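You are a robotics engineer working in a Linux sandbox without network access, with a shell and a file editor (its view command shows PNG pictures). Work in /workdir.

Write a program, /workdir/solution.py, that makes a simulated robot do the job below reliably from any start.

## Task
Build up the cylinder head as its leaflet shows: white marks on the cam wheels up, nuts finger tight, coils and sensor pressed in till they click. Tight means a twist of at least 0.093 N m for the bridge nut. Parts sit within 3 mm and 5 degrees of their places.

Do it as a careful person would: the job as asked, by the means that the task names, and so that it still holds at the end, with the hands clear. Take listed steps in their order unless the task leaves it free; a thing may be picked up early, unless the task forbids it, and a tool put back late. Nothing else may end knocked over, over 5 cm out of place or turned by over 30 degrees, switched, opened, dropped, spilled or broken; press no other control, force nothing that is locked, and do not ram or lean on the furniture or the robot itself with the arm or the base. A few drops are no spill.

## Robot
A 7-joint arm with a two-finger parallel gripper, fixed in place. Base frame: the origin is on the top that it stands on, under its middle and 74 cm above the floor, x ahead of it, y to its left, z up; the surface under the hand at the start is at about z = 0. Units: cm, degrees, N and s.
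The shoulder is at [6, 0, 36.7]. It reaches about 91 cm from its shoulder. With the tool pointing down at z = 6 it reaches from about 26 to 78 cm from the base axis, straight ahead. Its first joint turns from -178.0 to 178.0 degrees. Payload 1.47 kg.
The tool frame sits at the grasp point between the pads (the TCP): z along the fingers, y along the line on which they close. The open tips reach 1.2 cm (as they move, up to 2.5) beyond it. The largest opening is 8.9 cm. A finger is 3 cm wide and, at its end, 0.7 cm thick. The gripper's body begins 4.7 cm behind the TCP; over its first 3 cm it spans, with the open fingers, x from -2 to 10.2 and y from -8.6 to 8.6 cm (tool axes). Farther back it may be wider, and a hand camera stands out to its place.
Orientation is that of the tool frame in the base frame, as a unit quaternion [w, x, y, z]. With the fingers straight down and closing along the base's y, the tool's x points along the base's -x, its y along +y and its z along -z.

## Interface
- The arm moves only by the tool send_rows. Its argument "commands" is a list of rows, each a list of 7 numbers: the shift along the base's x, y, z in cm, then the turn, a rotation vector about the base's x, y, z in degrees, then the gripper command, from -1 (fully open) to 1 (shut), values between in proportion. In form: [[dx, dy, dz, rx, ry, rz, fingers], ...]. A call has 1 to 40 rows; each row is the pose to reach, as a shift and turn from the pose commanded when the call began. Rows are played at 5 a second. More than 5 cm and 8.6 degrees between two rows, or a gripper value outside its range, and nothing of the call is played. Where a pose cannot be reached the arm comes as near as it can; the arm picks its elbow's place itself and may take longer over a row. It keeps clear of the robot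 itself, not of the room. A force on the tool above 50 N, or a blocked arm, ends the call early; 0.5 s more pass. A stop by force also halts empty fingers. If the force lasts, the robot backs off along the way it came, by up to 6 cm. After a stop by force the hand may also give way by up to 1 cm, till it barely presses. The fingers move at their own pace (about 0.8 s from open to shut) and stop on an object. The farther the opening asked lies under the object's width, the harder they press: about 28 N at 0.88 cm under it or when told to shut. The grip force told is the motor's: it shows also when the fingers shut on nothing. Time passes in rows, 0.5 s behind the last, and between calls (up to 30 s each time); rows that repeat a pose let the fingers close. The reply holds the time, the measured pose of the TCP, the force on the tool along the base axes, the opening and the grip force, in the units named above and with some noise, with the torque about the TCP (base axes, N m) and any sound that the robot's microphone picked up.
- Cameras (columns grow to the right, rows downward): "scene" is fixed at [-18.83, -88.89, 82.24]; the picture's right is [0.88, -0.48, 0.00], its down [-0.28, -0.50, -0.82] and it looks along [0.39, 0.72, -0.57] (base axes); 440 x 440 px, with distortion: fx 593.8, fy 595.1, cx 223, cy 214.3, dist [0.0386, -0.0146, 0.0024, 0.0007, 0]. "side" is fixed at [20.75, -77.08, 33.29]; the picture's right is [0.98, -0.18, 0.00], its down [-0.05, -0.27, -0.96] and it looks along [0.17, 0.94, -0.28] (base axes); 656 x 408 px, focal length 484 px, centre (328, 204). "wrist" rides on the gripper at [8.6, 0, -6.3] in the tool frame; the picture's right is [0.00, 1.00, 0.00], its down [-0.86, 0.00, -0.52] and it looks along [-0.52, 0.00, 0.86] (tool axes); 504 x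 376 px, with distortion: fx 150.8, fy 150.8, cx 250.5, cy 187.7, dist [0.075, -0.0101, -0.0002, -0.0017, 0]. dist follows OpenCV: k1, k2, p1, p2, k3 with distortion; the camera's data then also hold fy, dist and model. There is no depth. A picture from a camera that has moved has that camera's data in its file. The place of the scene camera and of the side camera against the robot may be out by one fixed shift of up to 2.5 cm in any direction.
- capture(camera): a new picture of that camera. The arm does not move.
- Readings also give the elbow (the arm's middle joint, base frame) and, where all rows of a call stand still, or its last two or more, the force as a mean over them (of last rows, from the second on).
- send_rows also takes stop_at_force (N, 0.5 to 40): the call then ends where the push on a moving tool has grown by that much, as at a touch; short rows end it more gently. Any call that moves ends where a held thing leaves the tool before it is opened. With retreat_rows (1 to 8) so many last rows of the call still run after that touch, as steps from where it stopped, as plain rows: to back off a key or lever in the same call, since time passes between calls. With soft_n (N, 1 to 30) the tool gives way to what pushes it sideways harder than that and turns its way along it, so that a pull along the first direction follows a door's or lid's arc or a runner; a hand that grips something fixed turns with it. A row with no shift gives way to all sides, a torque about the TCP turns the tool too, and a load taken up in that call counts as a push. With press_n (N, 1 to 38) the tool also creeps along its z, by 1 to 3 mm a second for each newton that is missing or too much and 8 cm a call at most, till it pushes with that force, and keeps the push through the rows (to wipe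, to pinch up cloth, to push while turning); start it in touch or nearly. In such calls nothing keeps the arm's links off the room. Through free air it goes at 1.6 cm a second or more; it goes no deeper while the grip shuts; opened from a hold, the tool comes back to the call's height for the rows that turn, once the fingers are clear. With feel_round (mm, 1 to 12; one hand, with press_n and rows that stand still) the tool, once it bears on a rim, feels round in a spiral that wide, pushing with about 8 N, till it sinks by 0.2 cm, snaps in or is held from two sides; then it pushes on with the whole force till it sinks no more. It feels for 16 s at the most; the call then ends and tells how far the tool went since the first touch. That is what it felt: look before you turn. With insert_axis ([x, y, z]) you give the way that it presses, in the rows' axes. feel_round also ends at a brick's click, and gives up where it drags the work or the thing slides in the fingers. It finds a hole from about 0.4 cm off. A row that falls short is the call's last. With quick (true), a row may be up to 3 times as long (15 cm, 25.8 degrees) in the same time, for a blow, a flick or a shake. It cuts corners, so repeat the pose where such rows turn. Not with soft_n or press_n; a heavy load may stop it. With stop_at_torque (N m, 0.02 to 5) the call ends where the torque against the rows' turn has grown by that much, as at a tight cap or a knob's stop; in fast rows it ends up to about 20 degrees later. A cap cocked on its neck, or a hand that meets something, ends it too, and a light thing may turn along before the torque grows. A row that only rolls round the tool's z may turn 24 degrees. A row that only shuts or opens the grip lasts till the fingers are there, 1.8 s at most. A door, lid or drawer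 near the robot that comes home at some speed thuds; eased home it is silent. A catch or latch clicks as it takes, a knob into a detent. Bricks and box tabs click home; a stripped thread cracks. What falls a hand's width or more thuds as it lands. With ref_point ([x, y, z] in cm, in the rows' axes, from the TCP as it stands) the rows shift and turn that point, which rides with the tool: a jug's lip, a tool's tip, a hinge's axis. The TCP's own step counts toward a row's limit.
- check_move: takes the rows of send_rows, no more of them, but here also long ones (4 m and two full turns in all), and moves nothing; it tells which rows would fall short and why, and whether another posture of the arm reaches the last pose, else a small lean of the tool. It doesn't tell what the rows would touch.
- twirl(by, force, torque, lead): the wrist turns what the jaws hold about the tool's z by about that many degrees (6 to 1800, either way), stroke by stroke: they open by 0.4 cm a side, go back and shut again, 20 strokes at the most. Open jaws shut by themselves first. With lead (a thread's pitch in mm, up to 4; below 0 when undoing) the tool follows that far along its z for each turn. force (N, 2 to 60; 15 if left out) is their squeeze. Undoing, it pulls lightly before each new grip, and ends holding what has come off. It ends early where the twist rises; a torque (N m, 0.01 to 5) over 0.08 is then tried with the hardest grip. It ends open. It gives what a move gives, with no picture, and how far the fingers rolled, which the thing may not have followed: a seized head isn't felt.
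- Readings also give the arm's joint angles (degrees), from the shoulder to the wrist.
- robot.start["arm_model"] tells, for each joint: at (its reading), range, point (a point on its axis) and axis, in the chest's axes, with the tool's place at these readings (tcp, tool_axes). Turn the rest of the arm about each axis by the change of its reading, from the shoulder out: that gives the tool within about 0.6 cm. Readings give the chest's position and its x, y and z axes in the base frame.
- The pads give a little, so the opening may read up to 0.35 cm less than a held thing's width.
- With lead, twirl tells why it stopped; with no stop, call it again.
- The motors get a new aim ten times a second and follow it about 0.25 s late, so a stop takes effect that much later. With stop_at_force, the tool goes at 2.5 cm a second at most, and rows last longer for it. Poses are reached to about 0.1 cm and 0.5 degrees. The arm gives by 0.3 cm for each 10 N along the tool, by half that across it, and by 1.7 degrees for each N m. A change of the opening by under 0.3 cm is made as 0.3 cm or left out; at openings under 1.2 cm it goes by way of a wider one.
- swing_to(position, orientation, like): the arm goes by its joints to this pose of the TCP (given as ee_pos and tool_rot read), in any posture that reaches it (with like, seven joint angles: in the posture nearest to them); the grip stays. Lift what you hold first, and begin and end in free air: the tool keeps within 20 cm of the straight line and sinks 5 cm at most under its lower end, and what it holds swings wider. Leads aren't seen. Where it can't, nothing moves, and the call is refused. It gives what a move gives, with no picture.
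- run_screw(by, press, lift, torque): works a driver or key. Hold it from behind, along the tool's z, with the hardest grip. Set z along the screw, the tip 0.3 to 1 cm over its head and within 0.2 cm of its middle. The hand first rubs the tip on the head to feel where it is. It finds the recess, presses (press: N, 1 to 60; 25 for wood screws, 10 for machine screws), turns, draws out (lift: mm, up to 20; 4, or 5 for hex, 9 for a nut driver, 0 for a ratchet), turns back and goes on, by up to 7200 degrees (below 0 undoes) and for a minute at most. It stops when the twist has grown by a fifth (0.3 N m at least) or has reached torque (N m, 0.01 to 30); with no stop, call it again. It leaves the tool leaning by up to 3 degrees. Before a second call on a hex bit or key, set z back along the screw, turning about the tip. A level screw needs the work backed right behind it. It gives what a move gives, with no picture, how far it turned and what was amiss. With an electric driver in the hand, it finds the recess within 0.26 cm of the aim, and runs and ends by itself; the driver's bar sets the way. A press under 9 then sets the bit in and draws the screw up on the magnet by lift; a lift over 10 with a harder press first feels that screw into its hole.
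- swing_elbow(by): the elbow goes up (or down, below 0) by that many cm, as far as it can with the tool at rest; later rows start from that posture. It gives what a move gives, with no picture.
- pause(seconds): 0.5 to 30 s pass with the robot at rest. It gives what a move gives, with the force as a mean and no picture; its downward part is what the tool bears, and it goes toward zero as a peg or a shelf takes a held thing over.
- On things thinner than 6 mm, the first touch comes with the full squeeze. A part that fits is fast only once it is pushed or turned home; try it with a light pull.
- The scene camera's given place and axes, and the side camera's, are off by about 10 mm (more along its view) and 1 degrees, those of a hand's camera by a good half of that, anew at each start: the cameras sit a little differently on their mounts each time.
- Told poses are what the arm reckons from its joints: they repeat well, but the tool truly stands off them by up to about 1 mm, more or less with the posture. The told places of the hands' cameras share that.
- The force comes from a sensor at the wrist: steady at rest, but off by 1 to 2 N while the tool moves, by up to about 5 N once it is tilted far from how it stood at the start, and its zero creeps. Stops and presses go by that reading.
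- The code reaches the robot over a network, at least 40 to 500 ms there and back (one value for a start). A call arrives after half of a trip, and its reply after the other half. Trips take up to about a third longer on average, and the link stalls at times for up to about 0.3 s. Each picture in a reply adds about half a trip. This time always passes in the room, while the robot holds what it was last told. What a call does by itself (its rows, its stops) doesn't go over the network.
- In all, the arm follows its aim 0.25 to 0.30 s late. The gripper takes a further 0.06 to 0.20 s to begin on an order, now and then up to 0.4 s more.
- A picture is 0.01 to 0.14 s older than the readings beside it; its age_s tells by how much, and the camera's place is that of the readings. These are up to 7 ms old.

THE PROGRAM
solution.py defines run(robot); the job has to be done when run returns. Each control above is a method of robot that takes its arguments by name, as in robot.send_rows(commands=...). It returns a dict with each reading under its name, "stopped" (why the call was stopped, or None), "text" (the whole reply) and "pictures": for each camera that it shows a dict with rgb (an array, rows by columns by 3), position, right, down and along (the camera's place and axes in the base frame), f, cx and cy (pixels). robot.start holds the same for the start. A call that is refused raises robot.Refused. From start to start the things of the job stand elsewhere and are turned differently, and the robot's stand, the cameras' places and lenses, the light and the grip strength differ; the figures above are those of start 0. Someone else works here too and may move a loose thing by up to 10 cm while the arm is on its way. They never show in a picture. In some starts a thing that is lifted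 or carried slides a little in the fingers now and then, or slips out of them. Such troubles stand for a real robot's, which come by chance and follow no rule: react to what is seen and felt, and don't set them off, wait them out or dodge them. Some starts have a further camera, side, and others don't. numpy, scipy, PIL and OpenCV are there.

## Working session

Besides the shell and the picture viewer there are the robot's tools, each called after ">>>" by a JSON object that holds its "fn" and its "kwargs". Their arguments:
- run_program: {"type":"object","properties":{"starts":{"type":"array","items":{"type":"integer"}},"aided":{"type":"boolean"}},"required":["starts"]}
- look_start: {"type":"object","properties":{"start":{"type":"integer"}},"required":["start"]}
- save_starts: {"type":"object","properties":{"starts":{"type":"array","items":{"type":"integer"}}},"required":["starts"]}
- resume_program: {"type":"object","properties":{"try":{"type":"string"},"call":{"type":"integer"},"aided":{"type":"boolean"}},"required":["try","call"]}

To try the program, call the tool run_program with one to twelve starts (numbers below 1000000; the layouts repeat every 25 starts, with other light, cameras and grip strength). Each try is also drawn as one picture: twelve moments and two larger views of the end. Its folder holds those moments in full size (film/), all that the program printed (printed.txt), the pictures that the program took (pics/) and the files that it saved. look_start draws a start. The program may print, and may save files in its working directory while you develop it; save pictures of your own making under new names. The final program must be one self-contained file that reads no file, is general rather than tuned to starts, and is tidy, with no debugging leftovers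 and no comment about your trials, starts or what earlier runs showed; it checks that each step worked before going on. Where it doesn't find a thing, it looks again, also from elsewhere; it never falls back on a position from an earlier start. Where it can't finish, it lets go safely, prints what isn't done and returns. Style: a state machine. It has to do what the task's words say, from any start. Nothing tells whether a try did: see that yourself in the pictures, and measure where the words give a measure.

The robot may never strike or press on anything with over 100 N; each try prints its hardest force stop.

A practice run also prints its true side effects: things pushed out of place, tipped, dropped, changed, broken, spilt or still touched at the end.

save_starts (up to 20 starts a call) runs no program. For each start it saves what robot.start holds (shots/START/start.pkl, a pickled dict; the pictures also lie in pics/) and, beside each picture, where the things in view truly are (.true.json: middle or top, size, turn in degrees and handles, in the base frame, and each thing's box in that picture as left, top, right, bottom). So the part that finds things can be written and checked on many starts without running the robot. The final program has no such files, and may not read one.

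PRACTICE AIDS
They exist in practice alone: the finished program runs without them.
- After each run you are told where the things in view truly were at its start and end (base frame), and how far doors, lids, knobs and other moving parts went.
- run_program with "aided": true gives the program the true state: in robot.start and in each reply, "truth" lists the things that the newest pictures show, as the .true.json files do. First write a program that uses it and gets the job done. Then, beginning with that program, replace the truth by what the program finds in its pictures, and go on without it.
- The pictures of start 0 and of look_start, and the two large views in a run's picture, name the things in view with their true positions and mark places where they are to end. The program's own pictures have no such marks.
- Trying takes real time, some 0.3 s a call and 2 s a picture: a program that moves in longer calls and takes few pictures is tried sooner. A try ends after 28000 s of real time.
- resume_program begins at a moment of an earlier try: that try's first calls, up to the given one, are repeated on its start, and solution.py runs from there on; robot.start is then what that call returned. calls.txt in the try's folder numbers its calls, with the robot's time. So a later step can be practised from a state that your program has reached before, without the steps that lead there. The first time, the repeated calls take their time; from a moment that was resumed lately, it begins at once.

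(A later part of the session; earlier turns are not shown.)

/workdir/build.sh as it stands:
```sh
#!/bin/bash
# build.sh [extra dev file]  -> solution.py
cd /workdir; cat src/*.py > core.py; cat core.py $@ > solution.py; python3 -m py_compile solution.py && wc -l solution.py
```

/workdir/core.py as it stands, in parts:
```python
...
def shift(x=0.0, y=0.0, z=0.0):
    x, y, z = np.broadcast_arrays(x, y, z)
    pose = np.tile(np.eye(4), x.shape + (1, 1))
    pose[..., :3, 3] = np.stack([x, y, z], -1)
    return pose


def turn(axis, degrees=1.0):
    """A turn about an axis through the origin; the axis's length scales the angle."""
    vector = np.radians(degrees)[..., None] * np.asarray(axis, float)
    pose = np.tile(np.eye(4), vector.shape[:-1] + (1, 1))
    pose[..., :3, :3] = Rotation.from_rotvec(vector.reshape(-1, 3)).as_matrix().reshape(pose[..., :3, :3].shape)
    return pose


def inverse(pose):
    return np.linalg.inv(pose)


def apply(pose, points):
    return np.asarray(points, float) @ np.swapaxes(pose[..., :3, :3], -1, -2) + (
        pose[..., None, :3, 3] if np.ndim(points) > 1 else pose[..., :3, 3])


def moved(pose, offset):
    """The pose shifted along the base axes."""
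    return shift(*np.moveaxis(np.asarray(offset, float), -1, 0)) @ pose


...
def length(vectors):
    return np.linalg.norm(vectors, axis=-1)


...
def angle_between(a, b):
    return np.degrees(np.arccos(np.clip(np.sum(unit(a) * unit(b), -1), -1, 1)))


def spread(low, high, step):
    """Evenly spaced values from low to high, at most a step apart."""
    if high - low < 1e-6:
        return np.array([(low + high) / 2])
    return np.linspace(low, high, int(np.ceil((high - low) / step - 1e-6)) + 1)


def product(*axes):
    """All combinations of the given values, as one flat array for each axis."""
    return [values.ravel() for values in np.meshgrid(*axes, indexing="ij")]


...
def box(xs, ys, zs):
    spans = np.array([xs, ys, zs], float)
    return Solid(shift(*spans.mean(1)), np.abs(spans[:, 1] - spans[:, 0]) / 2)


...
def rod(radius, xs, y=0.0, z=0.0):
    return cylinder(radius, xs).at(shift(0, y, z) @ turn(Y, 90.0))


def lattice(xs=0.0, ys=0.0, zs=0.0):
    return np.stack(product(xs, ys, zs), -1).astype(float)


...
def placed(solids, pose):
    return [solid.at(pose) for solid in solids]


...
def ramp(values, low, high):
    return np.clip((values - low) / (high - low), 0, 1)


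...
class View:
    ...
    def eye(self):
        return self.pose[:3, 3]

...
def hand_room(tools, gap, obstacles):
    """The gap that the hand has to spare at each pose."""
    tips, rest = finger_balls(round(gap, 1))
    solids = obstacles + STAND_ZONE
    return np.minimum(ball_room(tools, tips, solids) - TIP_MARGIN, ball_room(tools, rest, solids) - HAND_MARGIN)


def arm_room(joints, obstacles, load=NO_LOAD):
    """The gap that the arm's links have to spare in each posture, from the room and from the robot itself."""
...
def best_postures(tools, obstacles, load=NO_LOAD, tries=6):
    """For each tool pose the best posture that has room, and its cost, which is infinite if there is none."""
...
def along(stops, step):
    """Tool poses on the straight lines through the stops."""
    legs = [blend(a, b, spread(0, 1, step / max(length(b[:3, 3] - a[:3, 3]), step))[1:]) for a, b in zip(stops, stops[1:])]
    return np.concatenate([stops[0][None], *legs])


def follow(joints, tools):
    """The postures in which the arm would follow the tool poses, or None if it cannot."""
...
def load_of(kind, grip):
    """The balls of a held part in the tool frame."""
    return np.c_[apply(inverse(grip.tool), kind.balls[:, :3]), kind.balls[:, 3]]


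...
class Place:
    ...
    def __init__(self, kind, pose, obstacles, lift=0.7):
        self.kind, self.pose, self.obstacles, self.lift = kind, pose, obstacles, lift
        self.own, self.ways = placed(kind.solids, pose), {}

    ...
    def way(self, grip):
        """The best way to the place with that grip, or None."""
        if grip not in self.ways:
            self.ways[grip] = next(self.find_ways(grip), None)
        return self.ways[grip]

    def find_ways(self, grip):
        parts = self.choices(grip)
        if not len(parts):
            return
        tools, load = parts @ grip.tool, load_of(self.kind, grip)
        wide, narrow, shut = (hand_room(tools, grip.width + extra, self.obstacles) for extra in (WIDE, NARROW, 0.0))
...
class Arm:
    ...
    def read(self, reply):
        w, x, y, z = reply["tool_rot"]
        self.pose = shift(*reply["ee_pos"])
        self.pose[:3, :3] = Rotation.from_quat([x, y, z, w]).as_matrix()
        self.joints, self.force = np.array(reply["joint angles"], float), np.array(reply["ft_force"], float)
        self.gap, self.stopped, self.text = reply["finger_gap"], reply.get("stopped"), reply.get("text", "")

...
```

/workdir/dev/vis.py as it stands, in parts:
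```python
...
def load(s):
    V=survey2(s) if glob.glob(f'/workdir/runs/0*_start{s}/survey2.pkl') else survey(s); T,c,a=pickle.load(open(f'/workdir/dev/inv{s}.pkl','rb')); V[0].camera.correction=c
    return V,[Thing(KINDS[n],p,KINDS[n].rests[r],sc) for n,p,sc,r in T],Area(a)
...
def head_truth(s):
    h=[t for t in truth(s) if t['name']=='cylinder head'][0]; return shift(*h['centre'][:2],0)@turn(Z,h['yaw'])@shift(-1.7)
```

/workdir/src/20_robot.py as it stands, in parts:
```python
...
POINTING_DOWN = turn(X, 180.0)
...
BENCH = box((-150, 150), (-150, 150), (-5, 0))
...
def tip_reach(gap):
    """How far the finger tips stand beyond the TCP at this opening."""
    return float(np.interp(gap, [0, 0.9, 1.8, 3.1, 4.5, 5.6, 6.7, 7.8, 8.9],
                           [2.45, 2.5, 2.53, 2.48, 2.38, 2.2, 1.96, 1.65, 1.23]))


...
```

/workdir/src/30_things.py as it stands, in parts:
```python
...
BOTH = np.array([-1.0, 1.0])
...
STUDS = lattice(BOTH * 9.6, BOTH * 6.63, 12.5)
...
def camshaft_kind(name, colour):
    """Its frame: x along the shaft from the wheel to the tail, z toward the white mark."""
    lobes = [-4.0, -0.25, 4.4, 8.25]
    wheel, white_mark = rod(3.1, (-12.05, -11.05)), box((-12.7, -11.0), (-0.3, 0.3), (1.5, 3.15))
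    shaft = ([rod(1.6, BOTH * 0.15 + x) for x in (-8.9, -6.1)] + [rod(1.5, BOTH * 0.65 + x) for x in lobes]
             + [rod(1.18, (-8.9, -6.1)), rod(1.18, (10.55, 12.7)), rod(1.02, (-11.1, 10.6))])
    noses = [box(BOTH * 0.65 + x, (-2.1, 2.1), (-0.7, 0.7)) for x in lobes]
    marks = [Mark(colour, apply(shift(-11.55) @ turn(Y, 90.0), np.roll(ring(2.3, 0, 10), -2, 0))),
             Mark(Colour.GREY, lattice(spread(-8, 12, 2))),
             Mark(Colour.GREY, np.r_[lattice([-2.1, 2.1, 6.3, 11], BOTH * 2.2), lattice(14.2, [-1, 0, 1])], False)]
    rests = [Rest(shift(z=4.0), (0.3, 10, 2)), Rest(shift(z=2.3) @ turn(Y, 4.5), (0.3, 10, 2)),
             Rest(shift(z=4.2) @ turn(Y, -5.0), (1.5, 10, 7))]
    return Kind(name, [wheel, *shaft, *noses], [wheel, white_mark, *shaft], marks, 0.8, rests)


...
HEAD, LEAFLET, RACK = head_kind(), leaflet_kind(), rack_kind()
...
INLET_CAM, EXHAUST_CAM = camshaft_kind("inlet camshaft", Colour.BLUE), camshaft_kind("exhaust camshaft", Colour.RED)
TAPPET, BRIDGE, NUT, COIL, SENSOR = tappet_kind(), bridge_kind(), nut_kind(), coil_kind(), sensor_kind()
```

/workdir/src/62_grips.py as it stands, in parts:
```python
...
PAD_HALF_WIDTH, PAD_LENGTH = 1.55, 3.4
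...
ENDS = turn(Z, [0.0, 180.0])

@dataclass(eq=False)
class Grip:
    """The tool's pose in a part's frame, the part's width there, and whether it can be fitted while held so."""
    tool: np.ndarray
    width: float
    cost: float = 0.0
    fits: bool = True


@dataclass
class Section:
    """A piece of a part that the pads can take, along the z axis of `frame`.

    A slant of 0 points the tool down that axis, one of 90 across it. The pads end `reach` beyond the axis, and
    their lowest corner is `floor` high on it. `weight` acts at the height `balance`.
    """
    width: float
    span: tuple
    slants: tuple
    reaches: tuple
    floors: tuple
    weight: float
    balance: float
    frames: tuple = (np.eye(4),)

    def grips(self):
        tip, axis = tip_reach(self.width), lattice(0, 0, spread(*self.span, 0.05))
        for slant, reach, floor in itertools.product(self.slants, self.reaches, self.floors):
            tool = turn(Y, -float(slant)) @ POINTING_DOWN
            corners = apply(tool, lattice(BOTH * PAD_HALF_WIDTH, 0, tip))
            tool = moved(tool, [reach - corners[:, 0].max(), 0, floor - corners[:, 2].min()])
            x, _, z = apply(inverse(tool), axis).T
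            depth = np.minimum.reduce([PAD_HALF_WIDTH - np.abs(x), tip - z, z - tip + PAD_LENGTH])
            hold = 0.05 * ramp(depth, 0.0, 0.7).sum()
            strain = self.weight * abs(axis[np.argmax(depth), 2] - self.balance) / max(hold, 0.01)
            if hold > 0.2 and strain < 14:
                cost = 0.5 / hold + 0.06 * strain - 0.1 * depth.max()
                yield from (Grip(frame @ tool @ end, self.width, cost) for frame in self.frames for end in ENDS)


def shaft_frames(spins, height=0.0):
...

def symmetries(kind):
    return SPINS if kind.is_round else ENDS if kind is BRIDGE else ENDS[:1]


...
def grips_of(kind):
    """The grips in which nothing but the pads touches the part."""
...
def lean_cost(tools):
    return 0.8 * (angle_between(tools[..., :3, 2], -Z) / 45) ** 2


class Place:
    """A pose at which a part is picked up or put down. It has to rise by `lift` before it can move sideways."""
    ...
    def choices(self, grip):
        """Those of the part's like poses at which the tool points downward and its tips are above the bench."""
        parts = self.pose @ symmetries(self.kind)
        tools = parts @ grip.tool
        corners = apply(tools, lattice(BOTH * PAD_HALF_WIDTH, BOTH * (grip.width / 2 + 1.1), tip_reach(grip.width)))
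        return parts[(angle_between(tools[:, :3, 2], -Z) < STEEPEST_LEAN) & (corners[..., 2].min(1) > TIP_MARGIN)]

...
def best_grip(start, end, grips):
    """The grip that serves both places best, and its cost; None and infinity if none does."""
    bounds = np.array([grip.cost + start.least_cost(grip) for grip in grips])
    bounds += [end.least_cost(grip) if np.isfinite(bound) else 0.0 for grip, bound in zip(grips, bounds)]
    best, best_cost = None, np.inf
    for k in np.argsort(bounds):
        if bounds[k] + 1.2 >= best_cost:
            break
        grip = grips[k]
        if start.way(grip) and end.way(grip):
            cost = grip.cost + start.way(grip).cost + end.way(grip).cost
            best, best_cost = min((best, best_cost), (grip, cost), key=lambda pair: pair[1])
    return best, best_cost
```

View /workdir/v/a.png

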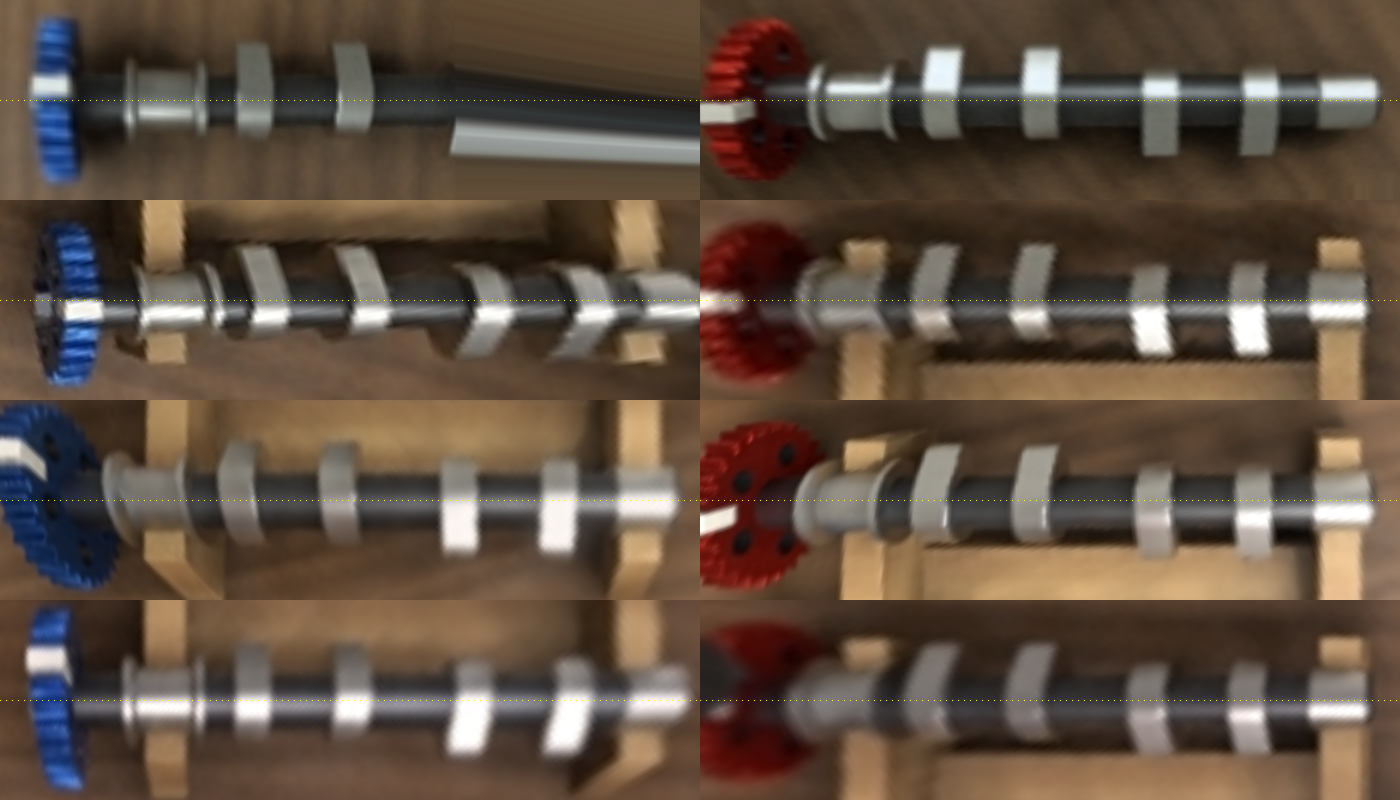

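```bash
cd /workdir && python3 - <<'E'
p='src/30_things.py'; s=open(p).read()
s=s.replace('''    noses = [box(BOTH * 0.65 + x, (-2.1, 2.1), (-0.7, 0.7)) for x in lobes]
''','''    noses = [rod(0.85, BOTH * 0.65 + x, 1.35 * side) for x, side in zip(lobes, (1, 1, -1, -1))]
''')
s=s.replace('''[wheel, white_mark, *shaft], marks''','''[wheel, white_mark, *shaft, *noses], marks''')
open(p,'w').write(s)
p='src/62_grips.py'; s=open(p).read()
a=s.index('@dataclass\nclass Section'); b=s.index('def symmetries')
s=s[:a]+'''@dataclass
class Section:
    """A piece of a part that the pads can take: `span` along the z axis of each of the `frames`.

    A slant of 0 points the tool down that axis, one of 90 across it, and the pads end `reach` beyond it. Along
    the axis they are placed by their lowest corner (`floors`) or by their middle (`middles`). The part's
    `weight` acts at the height `balance`.
    """
    width: float
    span: tuple
    slants: tuple
    reaches: tuple
    floors: tuple = ()
    middles: tuple = ()
    frames: tuple = (np.eye(4),)
    weight: float = 0.0
    balance: float = 0.0

    def hold(self, tool, heights):
        """How firmly the pads lie on the axis at these heights, from 0 at their border to 1."""
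        x, _, z = apply(inverse(tool), lattice(0, 0, heights)).T
        tip = tip_reach(self.width)
        return ramp(np.minimum.reduce([PAD_HALF_WIDTH - np.abs(x), tip - z, z - tip + PAD_LENGTH]), 0.0, 0.7) + 1e-9

    def grips(self):
        heights, anywhere = spread(*self.span, 0.05), spread(-6, 6, 0.05)
        for slant, reach in itertools.product(self.slants, self.reaches):
            level = turn(Y, -float(slant)) @ POINTING_DOWN
            corners = apply(level, lattice(BOTH * PAD_HALF_WIDTH, 0, tip_reach(self.width)))
            level = moved(level, [reach - corners[:, 0].max(), 0, -corners[:, 2].min()])
            middle = np.average(anywhere, weights=self.hold(level, anywhere))
            for height in [*self.floors, *np.subtract(self.middles, middle)]:
                tool = moved(level, height * Z)
                hold = self.hold(tool, heights)
                held = 0.05 * hold.sum()
                strain = self.weight * abs(np.average(heights, weights=hold) - self.balance) / held
                if held > 0.2 and strain < 14:
                    cost = 0.5 / held + 0.06 * strain + 0.05 * abs(reach - PAD_HALF_WIDTH)
                    yield from (Grip(frame @ tool @ end, self.width, cost) for frame in self.frames for end in ENDS)


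def shaft_frames(spins, y=0.0, z=0.0):
    """Frames whose z axis runs along a part's x axis, and whose x axis points down at a spin of 0."""
    return shift(0, y, z) @ turn(X, np.asarray(spins, float)) @ turn(Y, 90.0)


SLANTS = np.arange(0, 181, 15)
LOBES = Section(3.7, (-4.65, 0.4), (75, 90, 105), (1.4,), (), (-2.1,), shaft_frames([0, -15, 15], 0.35), 6.7, -1.7)
CAM_SECTIONS = [LOBES, replace(LOBES, slants=(60, 120), reaches=(1.45,)), replace(LOBES, slants=(45, 52, 128, 135), reaches=(1.9,)),
                Section(2.04, (0.4, 3.75), (90,), (1.0,), (), (2.07,), shaft_frames(np.arange(0, 360, 15)), 6.7, -1.7)]
SECTIONS = {
    TAPPET: [Section(2.8, (0, 2.6), SLANTS, (1.15, 1.55, 2.1), (0.3, 1.25))],
    INLET_CAM: CAM_SECTIONS,
    EXHAUST_CAM: CAM_SECTIONS,
    BRIDGE: [Section(2.0, (-7.3, 7.3), SLANTS[2:7], (0.75,), (), np.arange(-6.4, 6.5, 1.6), shaft_frames([0, 90, 180, 270], z=1.05), 1.4)],
    NUT: [Section(1.4, (0.25, 1.3), SLANTS, (0.55, 1.0, 1.55, 2.1), (0.42,))],
    COIL: [Section(3.0, (9.75, 12.45), SLANTS[:10], (0.9, 1.25, 1.55, 2.1), (8.8, 9.5, 10.3), weight=1.9, balance=7.5),
           Section(2.0, (2.6, 9.75), SLANTS[2:11], (0.85,), (), (4.6, 6.2, 7.8), weight=1.9, balance=7.5)],
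    SENSOR: [Section(2.6, (2.4, 4.3), SLANTS[:10], (0.5, 1.05, 1.55, 2.1), (1.5, 2.0, 2.5)),
             Section(5.5, (-0.7, 0.7), (0,), (0.8, 1.55, 2.3), (-0.9, -0.4), frames=(shift(z=2.75) @ turn(X, 90.0),))],
}


'''+s[b:]
s=s.replace('''    return 0.8 * (angle_between(tools[..., :3, 2], -Z) / 45) ** 2
''','''    lean = angle_between(tools[..., :3, 2], -Z) / 45
    return 0.5 * lean + 0.4 * lean ** 2
''')
s=s.replace('bounds[k] + 1.2 >= best_cost','bounds[k] + 0.8 >= best_cost')
open(p,'w').write(s)
E
./build.sh; cat > dev/p4.py <<'E'
from p1 import *
s=int(sys.argv[1]); V,T,a=load(s); H=head_truth(s); P=apply(H,STUDS); k=length(P[:,:2]-[6,0]).argmin(); obst=placed(HEAD.solids,H)
B=Place(NUT,H@shift(*STUDS[k][:2],11.7),obst,1.5)
for g in [g for g in grips_of(NUT) if g.fits][:1]:
    tools=B.choices(g)@g.tool; J,c=best_postures(tools,obst+[BENCH])
    for i in np.argsort(c)[:8]:
        st=[tools[i],moved(tools[i],6*Z)]; tr=follow(J[i],along(st,3.)); print(i,c[i].round(2),J[i].round(0),hand_room(along(st,1.2),2.2,obst).round(2),None if tr is None else (tr[-1].round(0),arm_room(tr,obst).round(1)))
E
python3 dev/p4.py 8; python3 dev/p2.py 4,38,-6 9,19,13 12,48,0 13,28,-35 19,42,9 21,49,-18 22,24,-44 4,55,58 10,70,41 10,82,29 12,36,69 12,44,66 19,47,66 20,55,57
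```

```text
1444 solution.py
12 1.7 [ 68.  -9. -61. 157. 163. -28. 114.] [0.63 1.14 2.14 3.27 4.06 4.06] (array([ 60., -24., -46., 156., 155., -44., 126.]), array([5. , 5. , 4.8]))
4 1.7 [  68.   -9.  -61.  157.  163.  -28. -126.] [0.63 1.14 2.14 3.27 4.43 5.5 ] (array([  60.,  -24.,  -46.,  156.,  155.,  -44., -114.]), array([5., 5., 5.]))
0 1.7 [ 68.  -9. -61. 157. 163. -28. -66.] [0.63 1.14 2.14 3.27 4.06 4.06] (array([ 60., -24., -46., 156., 155., -44., -54.]), array([5. , 5. , 4.8]))
16 1.7 [ 68.  -9. -61. 157. 163. -28.  54.] [0.63 1.14 1.56 1.56 1.56 1.61] (array([ 60., -24., -46., 156., 155., -44.,  66.]), array([5. , 5. , 4.3]))
20 1.7 [ 68.  -9. -61. 157. 163. -28.  -6.] [0.63 1.14 1.21 1.21 1.21 1.26] (array([ 60., -24., -46., 156., 155., -44.,   6.]), array([5. , 5. , 4.1]))
19 1.71 [ 69. -10. -62. 158. 162. -28.  10.] [-0.28 -0.28 -0.28 -0.28 -0.28 -0.18] (array([ 61., -25., -47., 156., 154., -45.,  22.]), array([5. , 5. , 2.9]))
11 1.71 [ 69. -10. -62. 158. 162. -28. 130.] [0.63 1.14 2.14 3.27 4.25 4.25] (array([ 59., -24., -45., 156., 156., -44., 140.]), array([5. , 5. , 4.9]))
15 1.71 [ 69. -10. -62. 158. 162. -28.  70.] [0.63 1.14 2.14 3.27 3.78 3.81] (array([ 61., -25., -47., 156., 154., -45.,  82.]), array([5., 5., 5.]))
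4,38,-6 sensor z 1.3 bench:25(-2.67) leafle0:18(-1.14) coil b3:102(-0.65) tappet2:2(-2.25) ok:10 lane:8 cylind1:11(-0.94)
9,19,13 sensor z 1.5 bench:17(-1.94) cylind1:97(-0.32) stand:72(-1.87)
12,48,0 sensor z 1.2 bench:14(-2.21) coil b3:84(-0.64) leafle0:4(-1.15)
13,28,-35 sensor z 2.2 bench:63(-1.63) cylind1:42(-0.68) tappet2:375(-0.01) arm:5 lane:3 ok:23 coil b3:9(-0.88)
19,42,9 sensor z 1.2 bench:23(-0.32) tappet2:14(-1.28) coil b3:87(-0.01) leafle0:16(-1.44) cylind1:3(-0.11) ok:11
21,49,-18 sensor z 1.2 bench:17(-0.47) coil b3:59(-0.14) ik:1 arm:1 ok:8
22,24,-44 sensor z 1.1 bench:11(-0.48) coil b3:50(-0.11) ik:1 ok:8
4,55,58 exhaust camshaft z 2.2 ik:18 ok:11 wall:2(-0.55)
10,70,41 inlet camshaft z 2.3 ik:26 ok:15 lane:1
10,82,29 exhaust camshaft z 4.1 ik:59 arm:1 lane:1 ok:4 leafle0:1(-1.53) bench:1(-0.31)
12,36,69 inlet camshaft z 4.0 ik:43 ok:15 lane:1 bridge11:4(-0.91) exhaus6:6(-1.19)
12,44,66 exhaust camshaft z 4.1 ik:51 ok:13 lane:1 bench:4(-0.39)
19,47,66 exhaust camshaft z 4.0 ik:53 ok:11 lane:1 bench:2(-0.33)
20,55,57 exhaust camshaft z 2.4 ik:26 ok:15 lane:1 wall:2(-0.95)
```

```bash
cd /workdir && python3 - <<'E'
p='src/62_grips.py'; s=open(p).read()
s=s.replace('''           Section(2.0, (2.6, 9.75), SLANTS[2:11], (0.85,), (), (4.6, 6.2, 7.8), weight=1.9, balance=7.5)],
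''','''           Section(2.0, (0, 9.75), SLANTS[2:11], (0.8,), (), np.arange(1.4, 8, 1.6), weight=1.9, balance=7.5)],
''')
s=s.replace('''             Section(5.5,''','''             Section(1.6, (0, 1.5), SLANTS[4:9], (0.9,), (), (-0.6, -0.1)),
             Section(1.6, (4.3, 5.5), SLANTS[4:9], (0.9,), (), (6.1, 6.4)),
             Section(5.5,''')
s=s.replace('''        if grip not in self.ways:
            self.ways[grip] = next(self.find_ways(grip), None)
        return self.ways[grip]
''','''        if grip not in self.ways:
            self.supply[grip] = self.find_ways(grip)
            self.reject(grip)
        return self.ways[grip]

    def reject(self, grip):
        """Goes on to the next best way with that grip."""
        self.ways[grip] = next(self.supply[grip], None)
''').replace("self.own, self.ways = placed(kind.solids, pose), {}","self.own, self.ways, self.supply = placed(kind.solids, pose), {}, {}")
open(p,'w').write(s)
E
./build.sh; cat > dev/p4.py <<'E'
from p1 import *
import core
s=int(sys.argv[1]); V,T,a=load(s); H=T[1].pose; P=apply(H,STUDS); 
obst=placed(HEAD.solids,H)
for k in range(4):
  B=Place(NUT,H@shift(*STUDS[k][:2],11.7),obst,1.5)
  for g in [g for g in grips_of(NUT) if g.fits][:1]:
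    print(k,P[k],B.way(g) is not None)
    if B.way(g): continue
    tools=B.choices(g)@g.tool; J,c=best_postures(tools,obst+[BENCH],load_of(NUT,g))
    for i in np.argsort(c)[:8]:
        st=[tools[i],moved(tools[i],8*Z),moved(tools[i],8.5*Z)]; tr=follow(J[i],along(st,3.)); print(i,c[i].round(2),J[i].round(0),hand_room(along(st,1.2),2.2,obst).round(2),None if tr is None else (tr[-1].round(0),arm_room(tr,obst).round(1)))
E
python3 dev/p4.py 8; python3 dev/p4.py 18; python3 dev/p2.py 9,19,13 12,48,0 24,47,-5
```

```text
1451 solution.py
0 [24.91 19.31 12.5 ] True
1 [38.17 18.95 12.5 ] False
16 0.01 [  31.    3.   -1.  149.    0.   28. -118.] [0.63 1.1  2.04 3.1  4.2  5.32 5.5  5.5  5.5 ] (array([  30.,  -10.,    0.,  145.,    0.,   45., -118.]), array([5. , 5. , 5. , 5. , 4.9]))
12 0.01 [ 31.   3.  -1. 149.   0.  28. -58.] [0.63 1.1  2.04 3.1  4.2  5.32 5.5  5.5  5.5 ] (array([ 30., -10.,   0., 145.,   0.,  45., -58.]), array([5. , 5. , 5. , 5. , 4.9]))
0 0.01 [ 31.   3.  -1. 149.   0.  28. 122.] [0.63 1.1  2.04 3.1  4.2  5.32 5.5  5.5  5.5 ] (array([ 30., -10.,   0., 145.,   0.,  45., 122.]), array([5. , 5. , 5. , 5. , 4.9]))
4 0.01 [ 31.   3.  -1. 149.   0.  28.  62.] [0.63 1.1  2.04 3.1  4.2  5.32 5.5  5.5  5.5 ] (array([ 30., -10.,   0., 145.,   0.,  45.,  62.]), array([5. , 5. , 5. , 5. , 4.9]))
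8 0.01 [ 31.   3.  -1. 149.   0.  28.   2.] [0.63 1.1  2.04 3.1  4.2  5.32 5.5  5.5  5.5 ] (array([ 30., -10.,   0., 145.,   0.,  45.,   2.]), array([5. , 5. , 5. , 5. , 4.9]))
7 0.11 [ 17.   3.  13. 149.  -1.  28.  18.] [0.63 1.1  2.04 3.1  4.2  5.32 5.5  5.5  5.5 ] (array([  6., -11.,  25., 145.,   7.,  45.,  12.]), array([5., 5., 5., 5., 5.]))
11 0.11 [ 17.   3.  13. 149.  -1.  28. -42.] [0.63 1.1  2.04 3.1  4.2  5.32 5.5  5.5  5.5 ] (array([  6., -11.,  25., 145.,   7.,  45., -48.]), array([5., 5., 5., 5., 5.]))
3 0.11 [ 17.   3.  13. 149.  -1.  28.  78.] [0.63 1.1  2.04 3.1  4.2  5.32 5.5  5.5  5.5 ] (array([  6., -11.,  25., 145.,   7.,  45.,  72.]), array([5., 5., 5., 5., 5.]))
2 [24.4   0.11 12.5 ] True
3 [37.65 -0.24 12.5 ] True
0 [22.82 20.58 12.5 ] True
1 [36.07 21.16 12.5 ] False
7 0.06 [ 27.   2.   8. 150.  -1.  28.  18.] [0.63 1.1  2.04 3.1  4.2  5.32 5.5  5.5  5.5 ] (array([ 37., -11.,  -2., 146.,  -0.,  45.,  18.]), array([5. , 4.8, 4.8, 4.8, 4.8]))
11 0.06 [ 27.   2.   8. 150.  -1.  28. -42.] [0.63 1.1  2.04 3.1  4.2  5.32 5.5  5.5  5.5 ] (array([ 37., -11.,  -2., 146.,  -0.,  45., -42.]), array([5. , 4.8, 4.8, 4.8, 4.8]))
15 0.06 [  27.    2.    8.  150.   -1.   28. -102.] [0.63 1.1  2.04 3.1  4.2  5.32 5.5  5.5  5.5 ] (array([  37.,  -11.,   -2.,  146.,   -0.,   45., -102.]), array([5. , 4.8, 4.8, 4.8, 4.8]))
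3 0.06 [ 27.   2.   8. 150.  -1.  28.  78.] [0.63 1.1  2.04 3.1  4.2  5.32 5.5  5.5  5.5 ] (array([ 37., -11.,  -2., 146.,  -0.,  45.,  78.]), array([5. , 4.8, 4.8, 4.8, 4.8]))
16 0.1 [  48.    2.  -13.  150.    1.   28. -118.] [0.63 1.1  2.04 3.1  4.2  5.32 5.5  5.5  5.5 ] (array([  59.,  -12.,  -24.,  146.,   -7.,   45., -112.]), array([4.8, 5. , 5. , 5. , 5. ]))
12 0.1 [ 48.   2. -13. 150.   1.  28. -58.] [0.63 1.1  2.04 3.1  4.2  5.32 5.5  5.5  5.5 ] (array([ 59., -12., -24., 146.,  -7.,  45., -52.]), array([4.8, 5. , 5. , 5. , 5. ]))
0 0.1 [ 48.   2. -13. 150.   1.  28. 122.] [0.63 1.1  2.04 3.1  4.2  5.32 5.5  5.5  5.5 ] (array([ 59., -12., -24., 146.,  -7.,  45., 128.]), array([4.8, 5. , 5. , 5. , 5. ]))
8 0.1 [ 48.   2. -13. 150.   1.  28.   2.] [0.63 1.1  2.04 3.1  4.2  5.32 5.5  5.5  5.5 ] (array([ 59., -12., -24., 146.,  -7.,  45.,   8.]), array([4.8, 5. , 5. , 5. , 5. ]))
2 [23.67  1.4  12.5 ] True
3 [36.91  1.98 12.5 ] True
9,19,13 sensor z 1.5 bench:17(-1.94) cylind1:121(-0.23) stand:93(-0.37) lane:1
12,48,0 sensor z 1.2 bench:14(-2.21) coil b3:100(-0.01) leafle0:4(-1.15) ok:2
24,47,-5 coil z 1.4 bench:23(-2.34) coil b3:176(-0.59) sensor7:2(-1.64) leafle0:15(-0.45)
```

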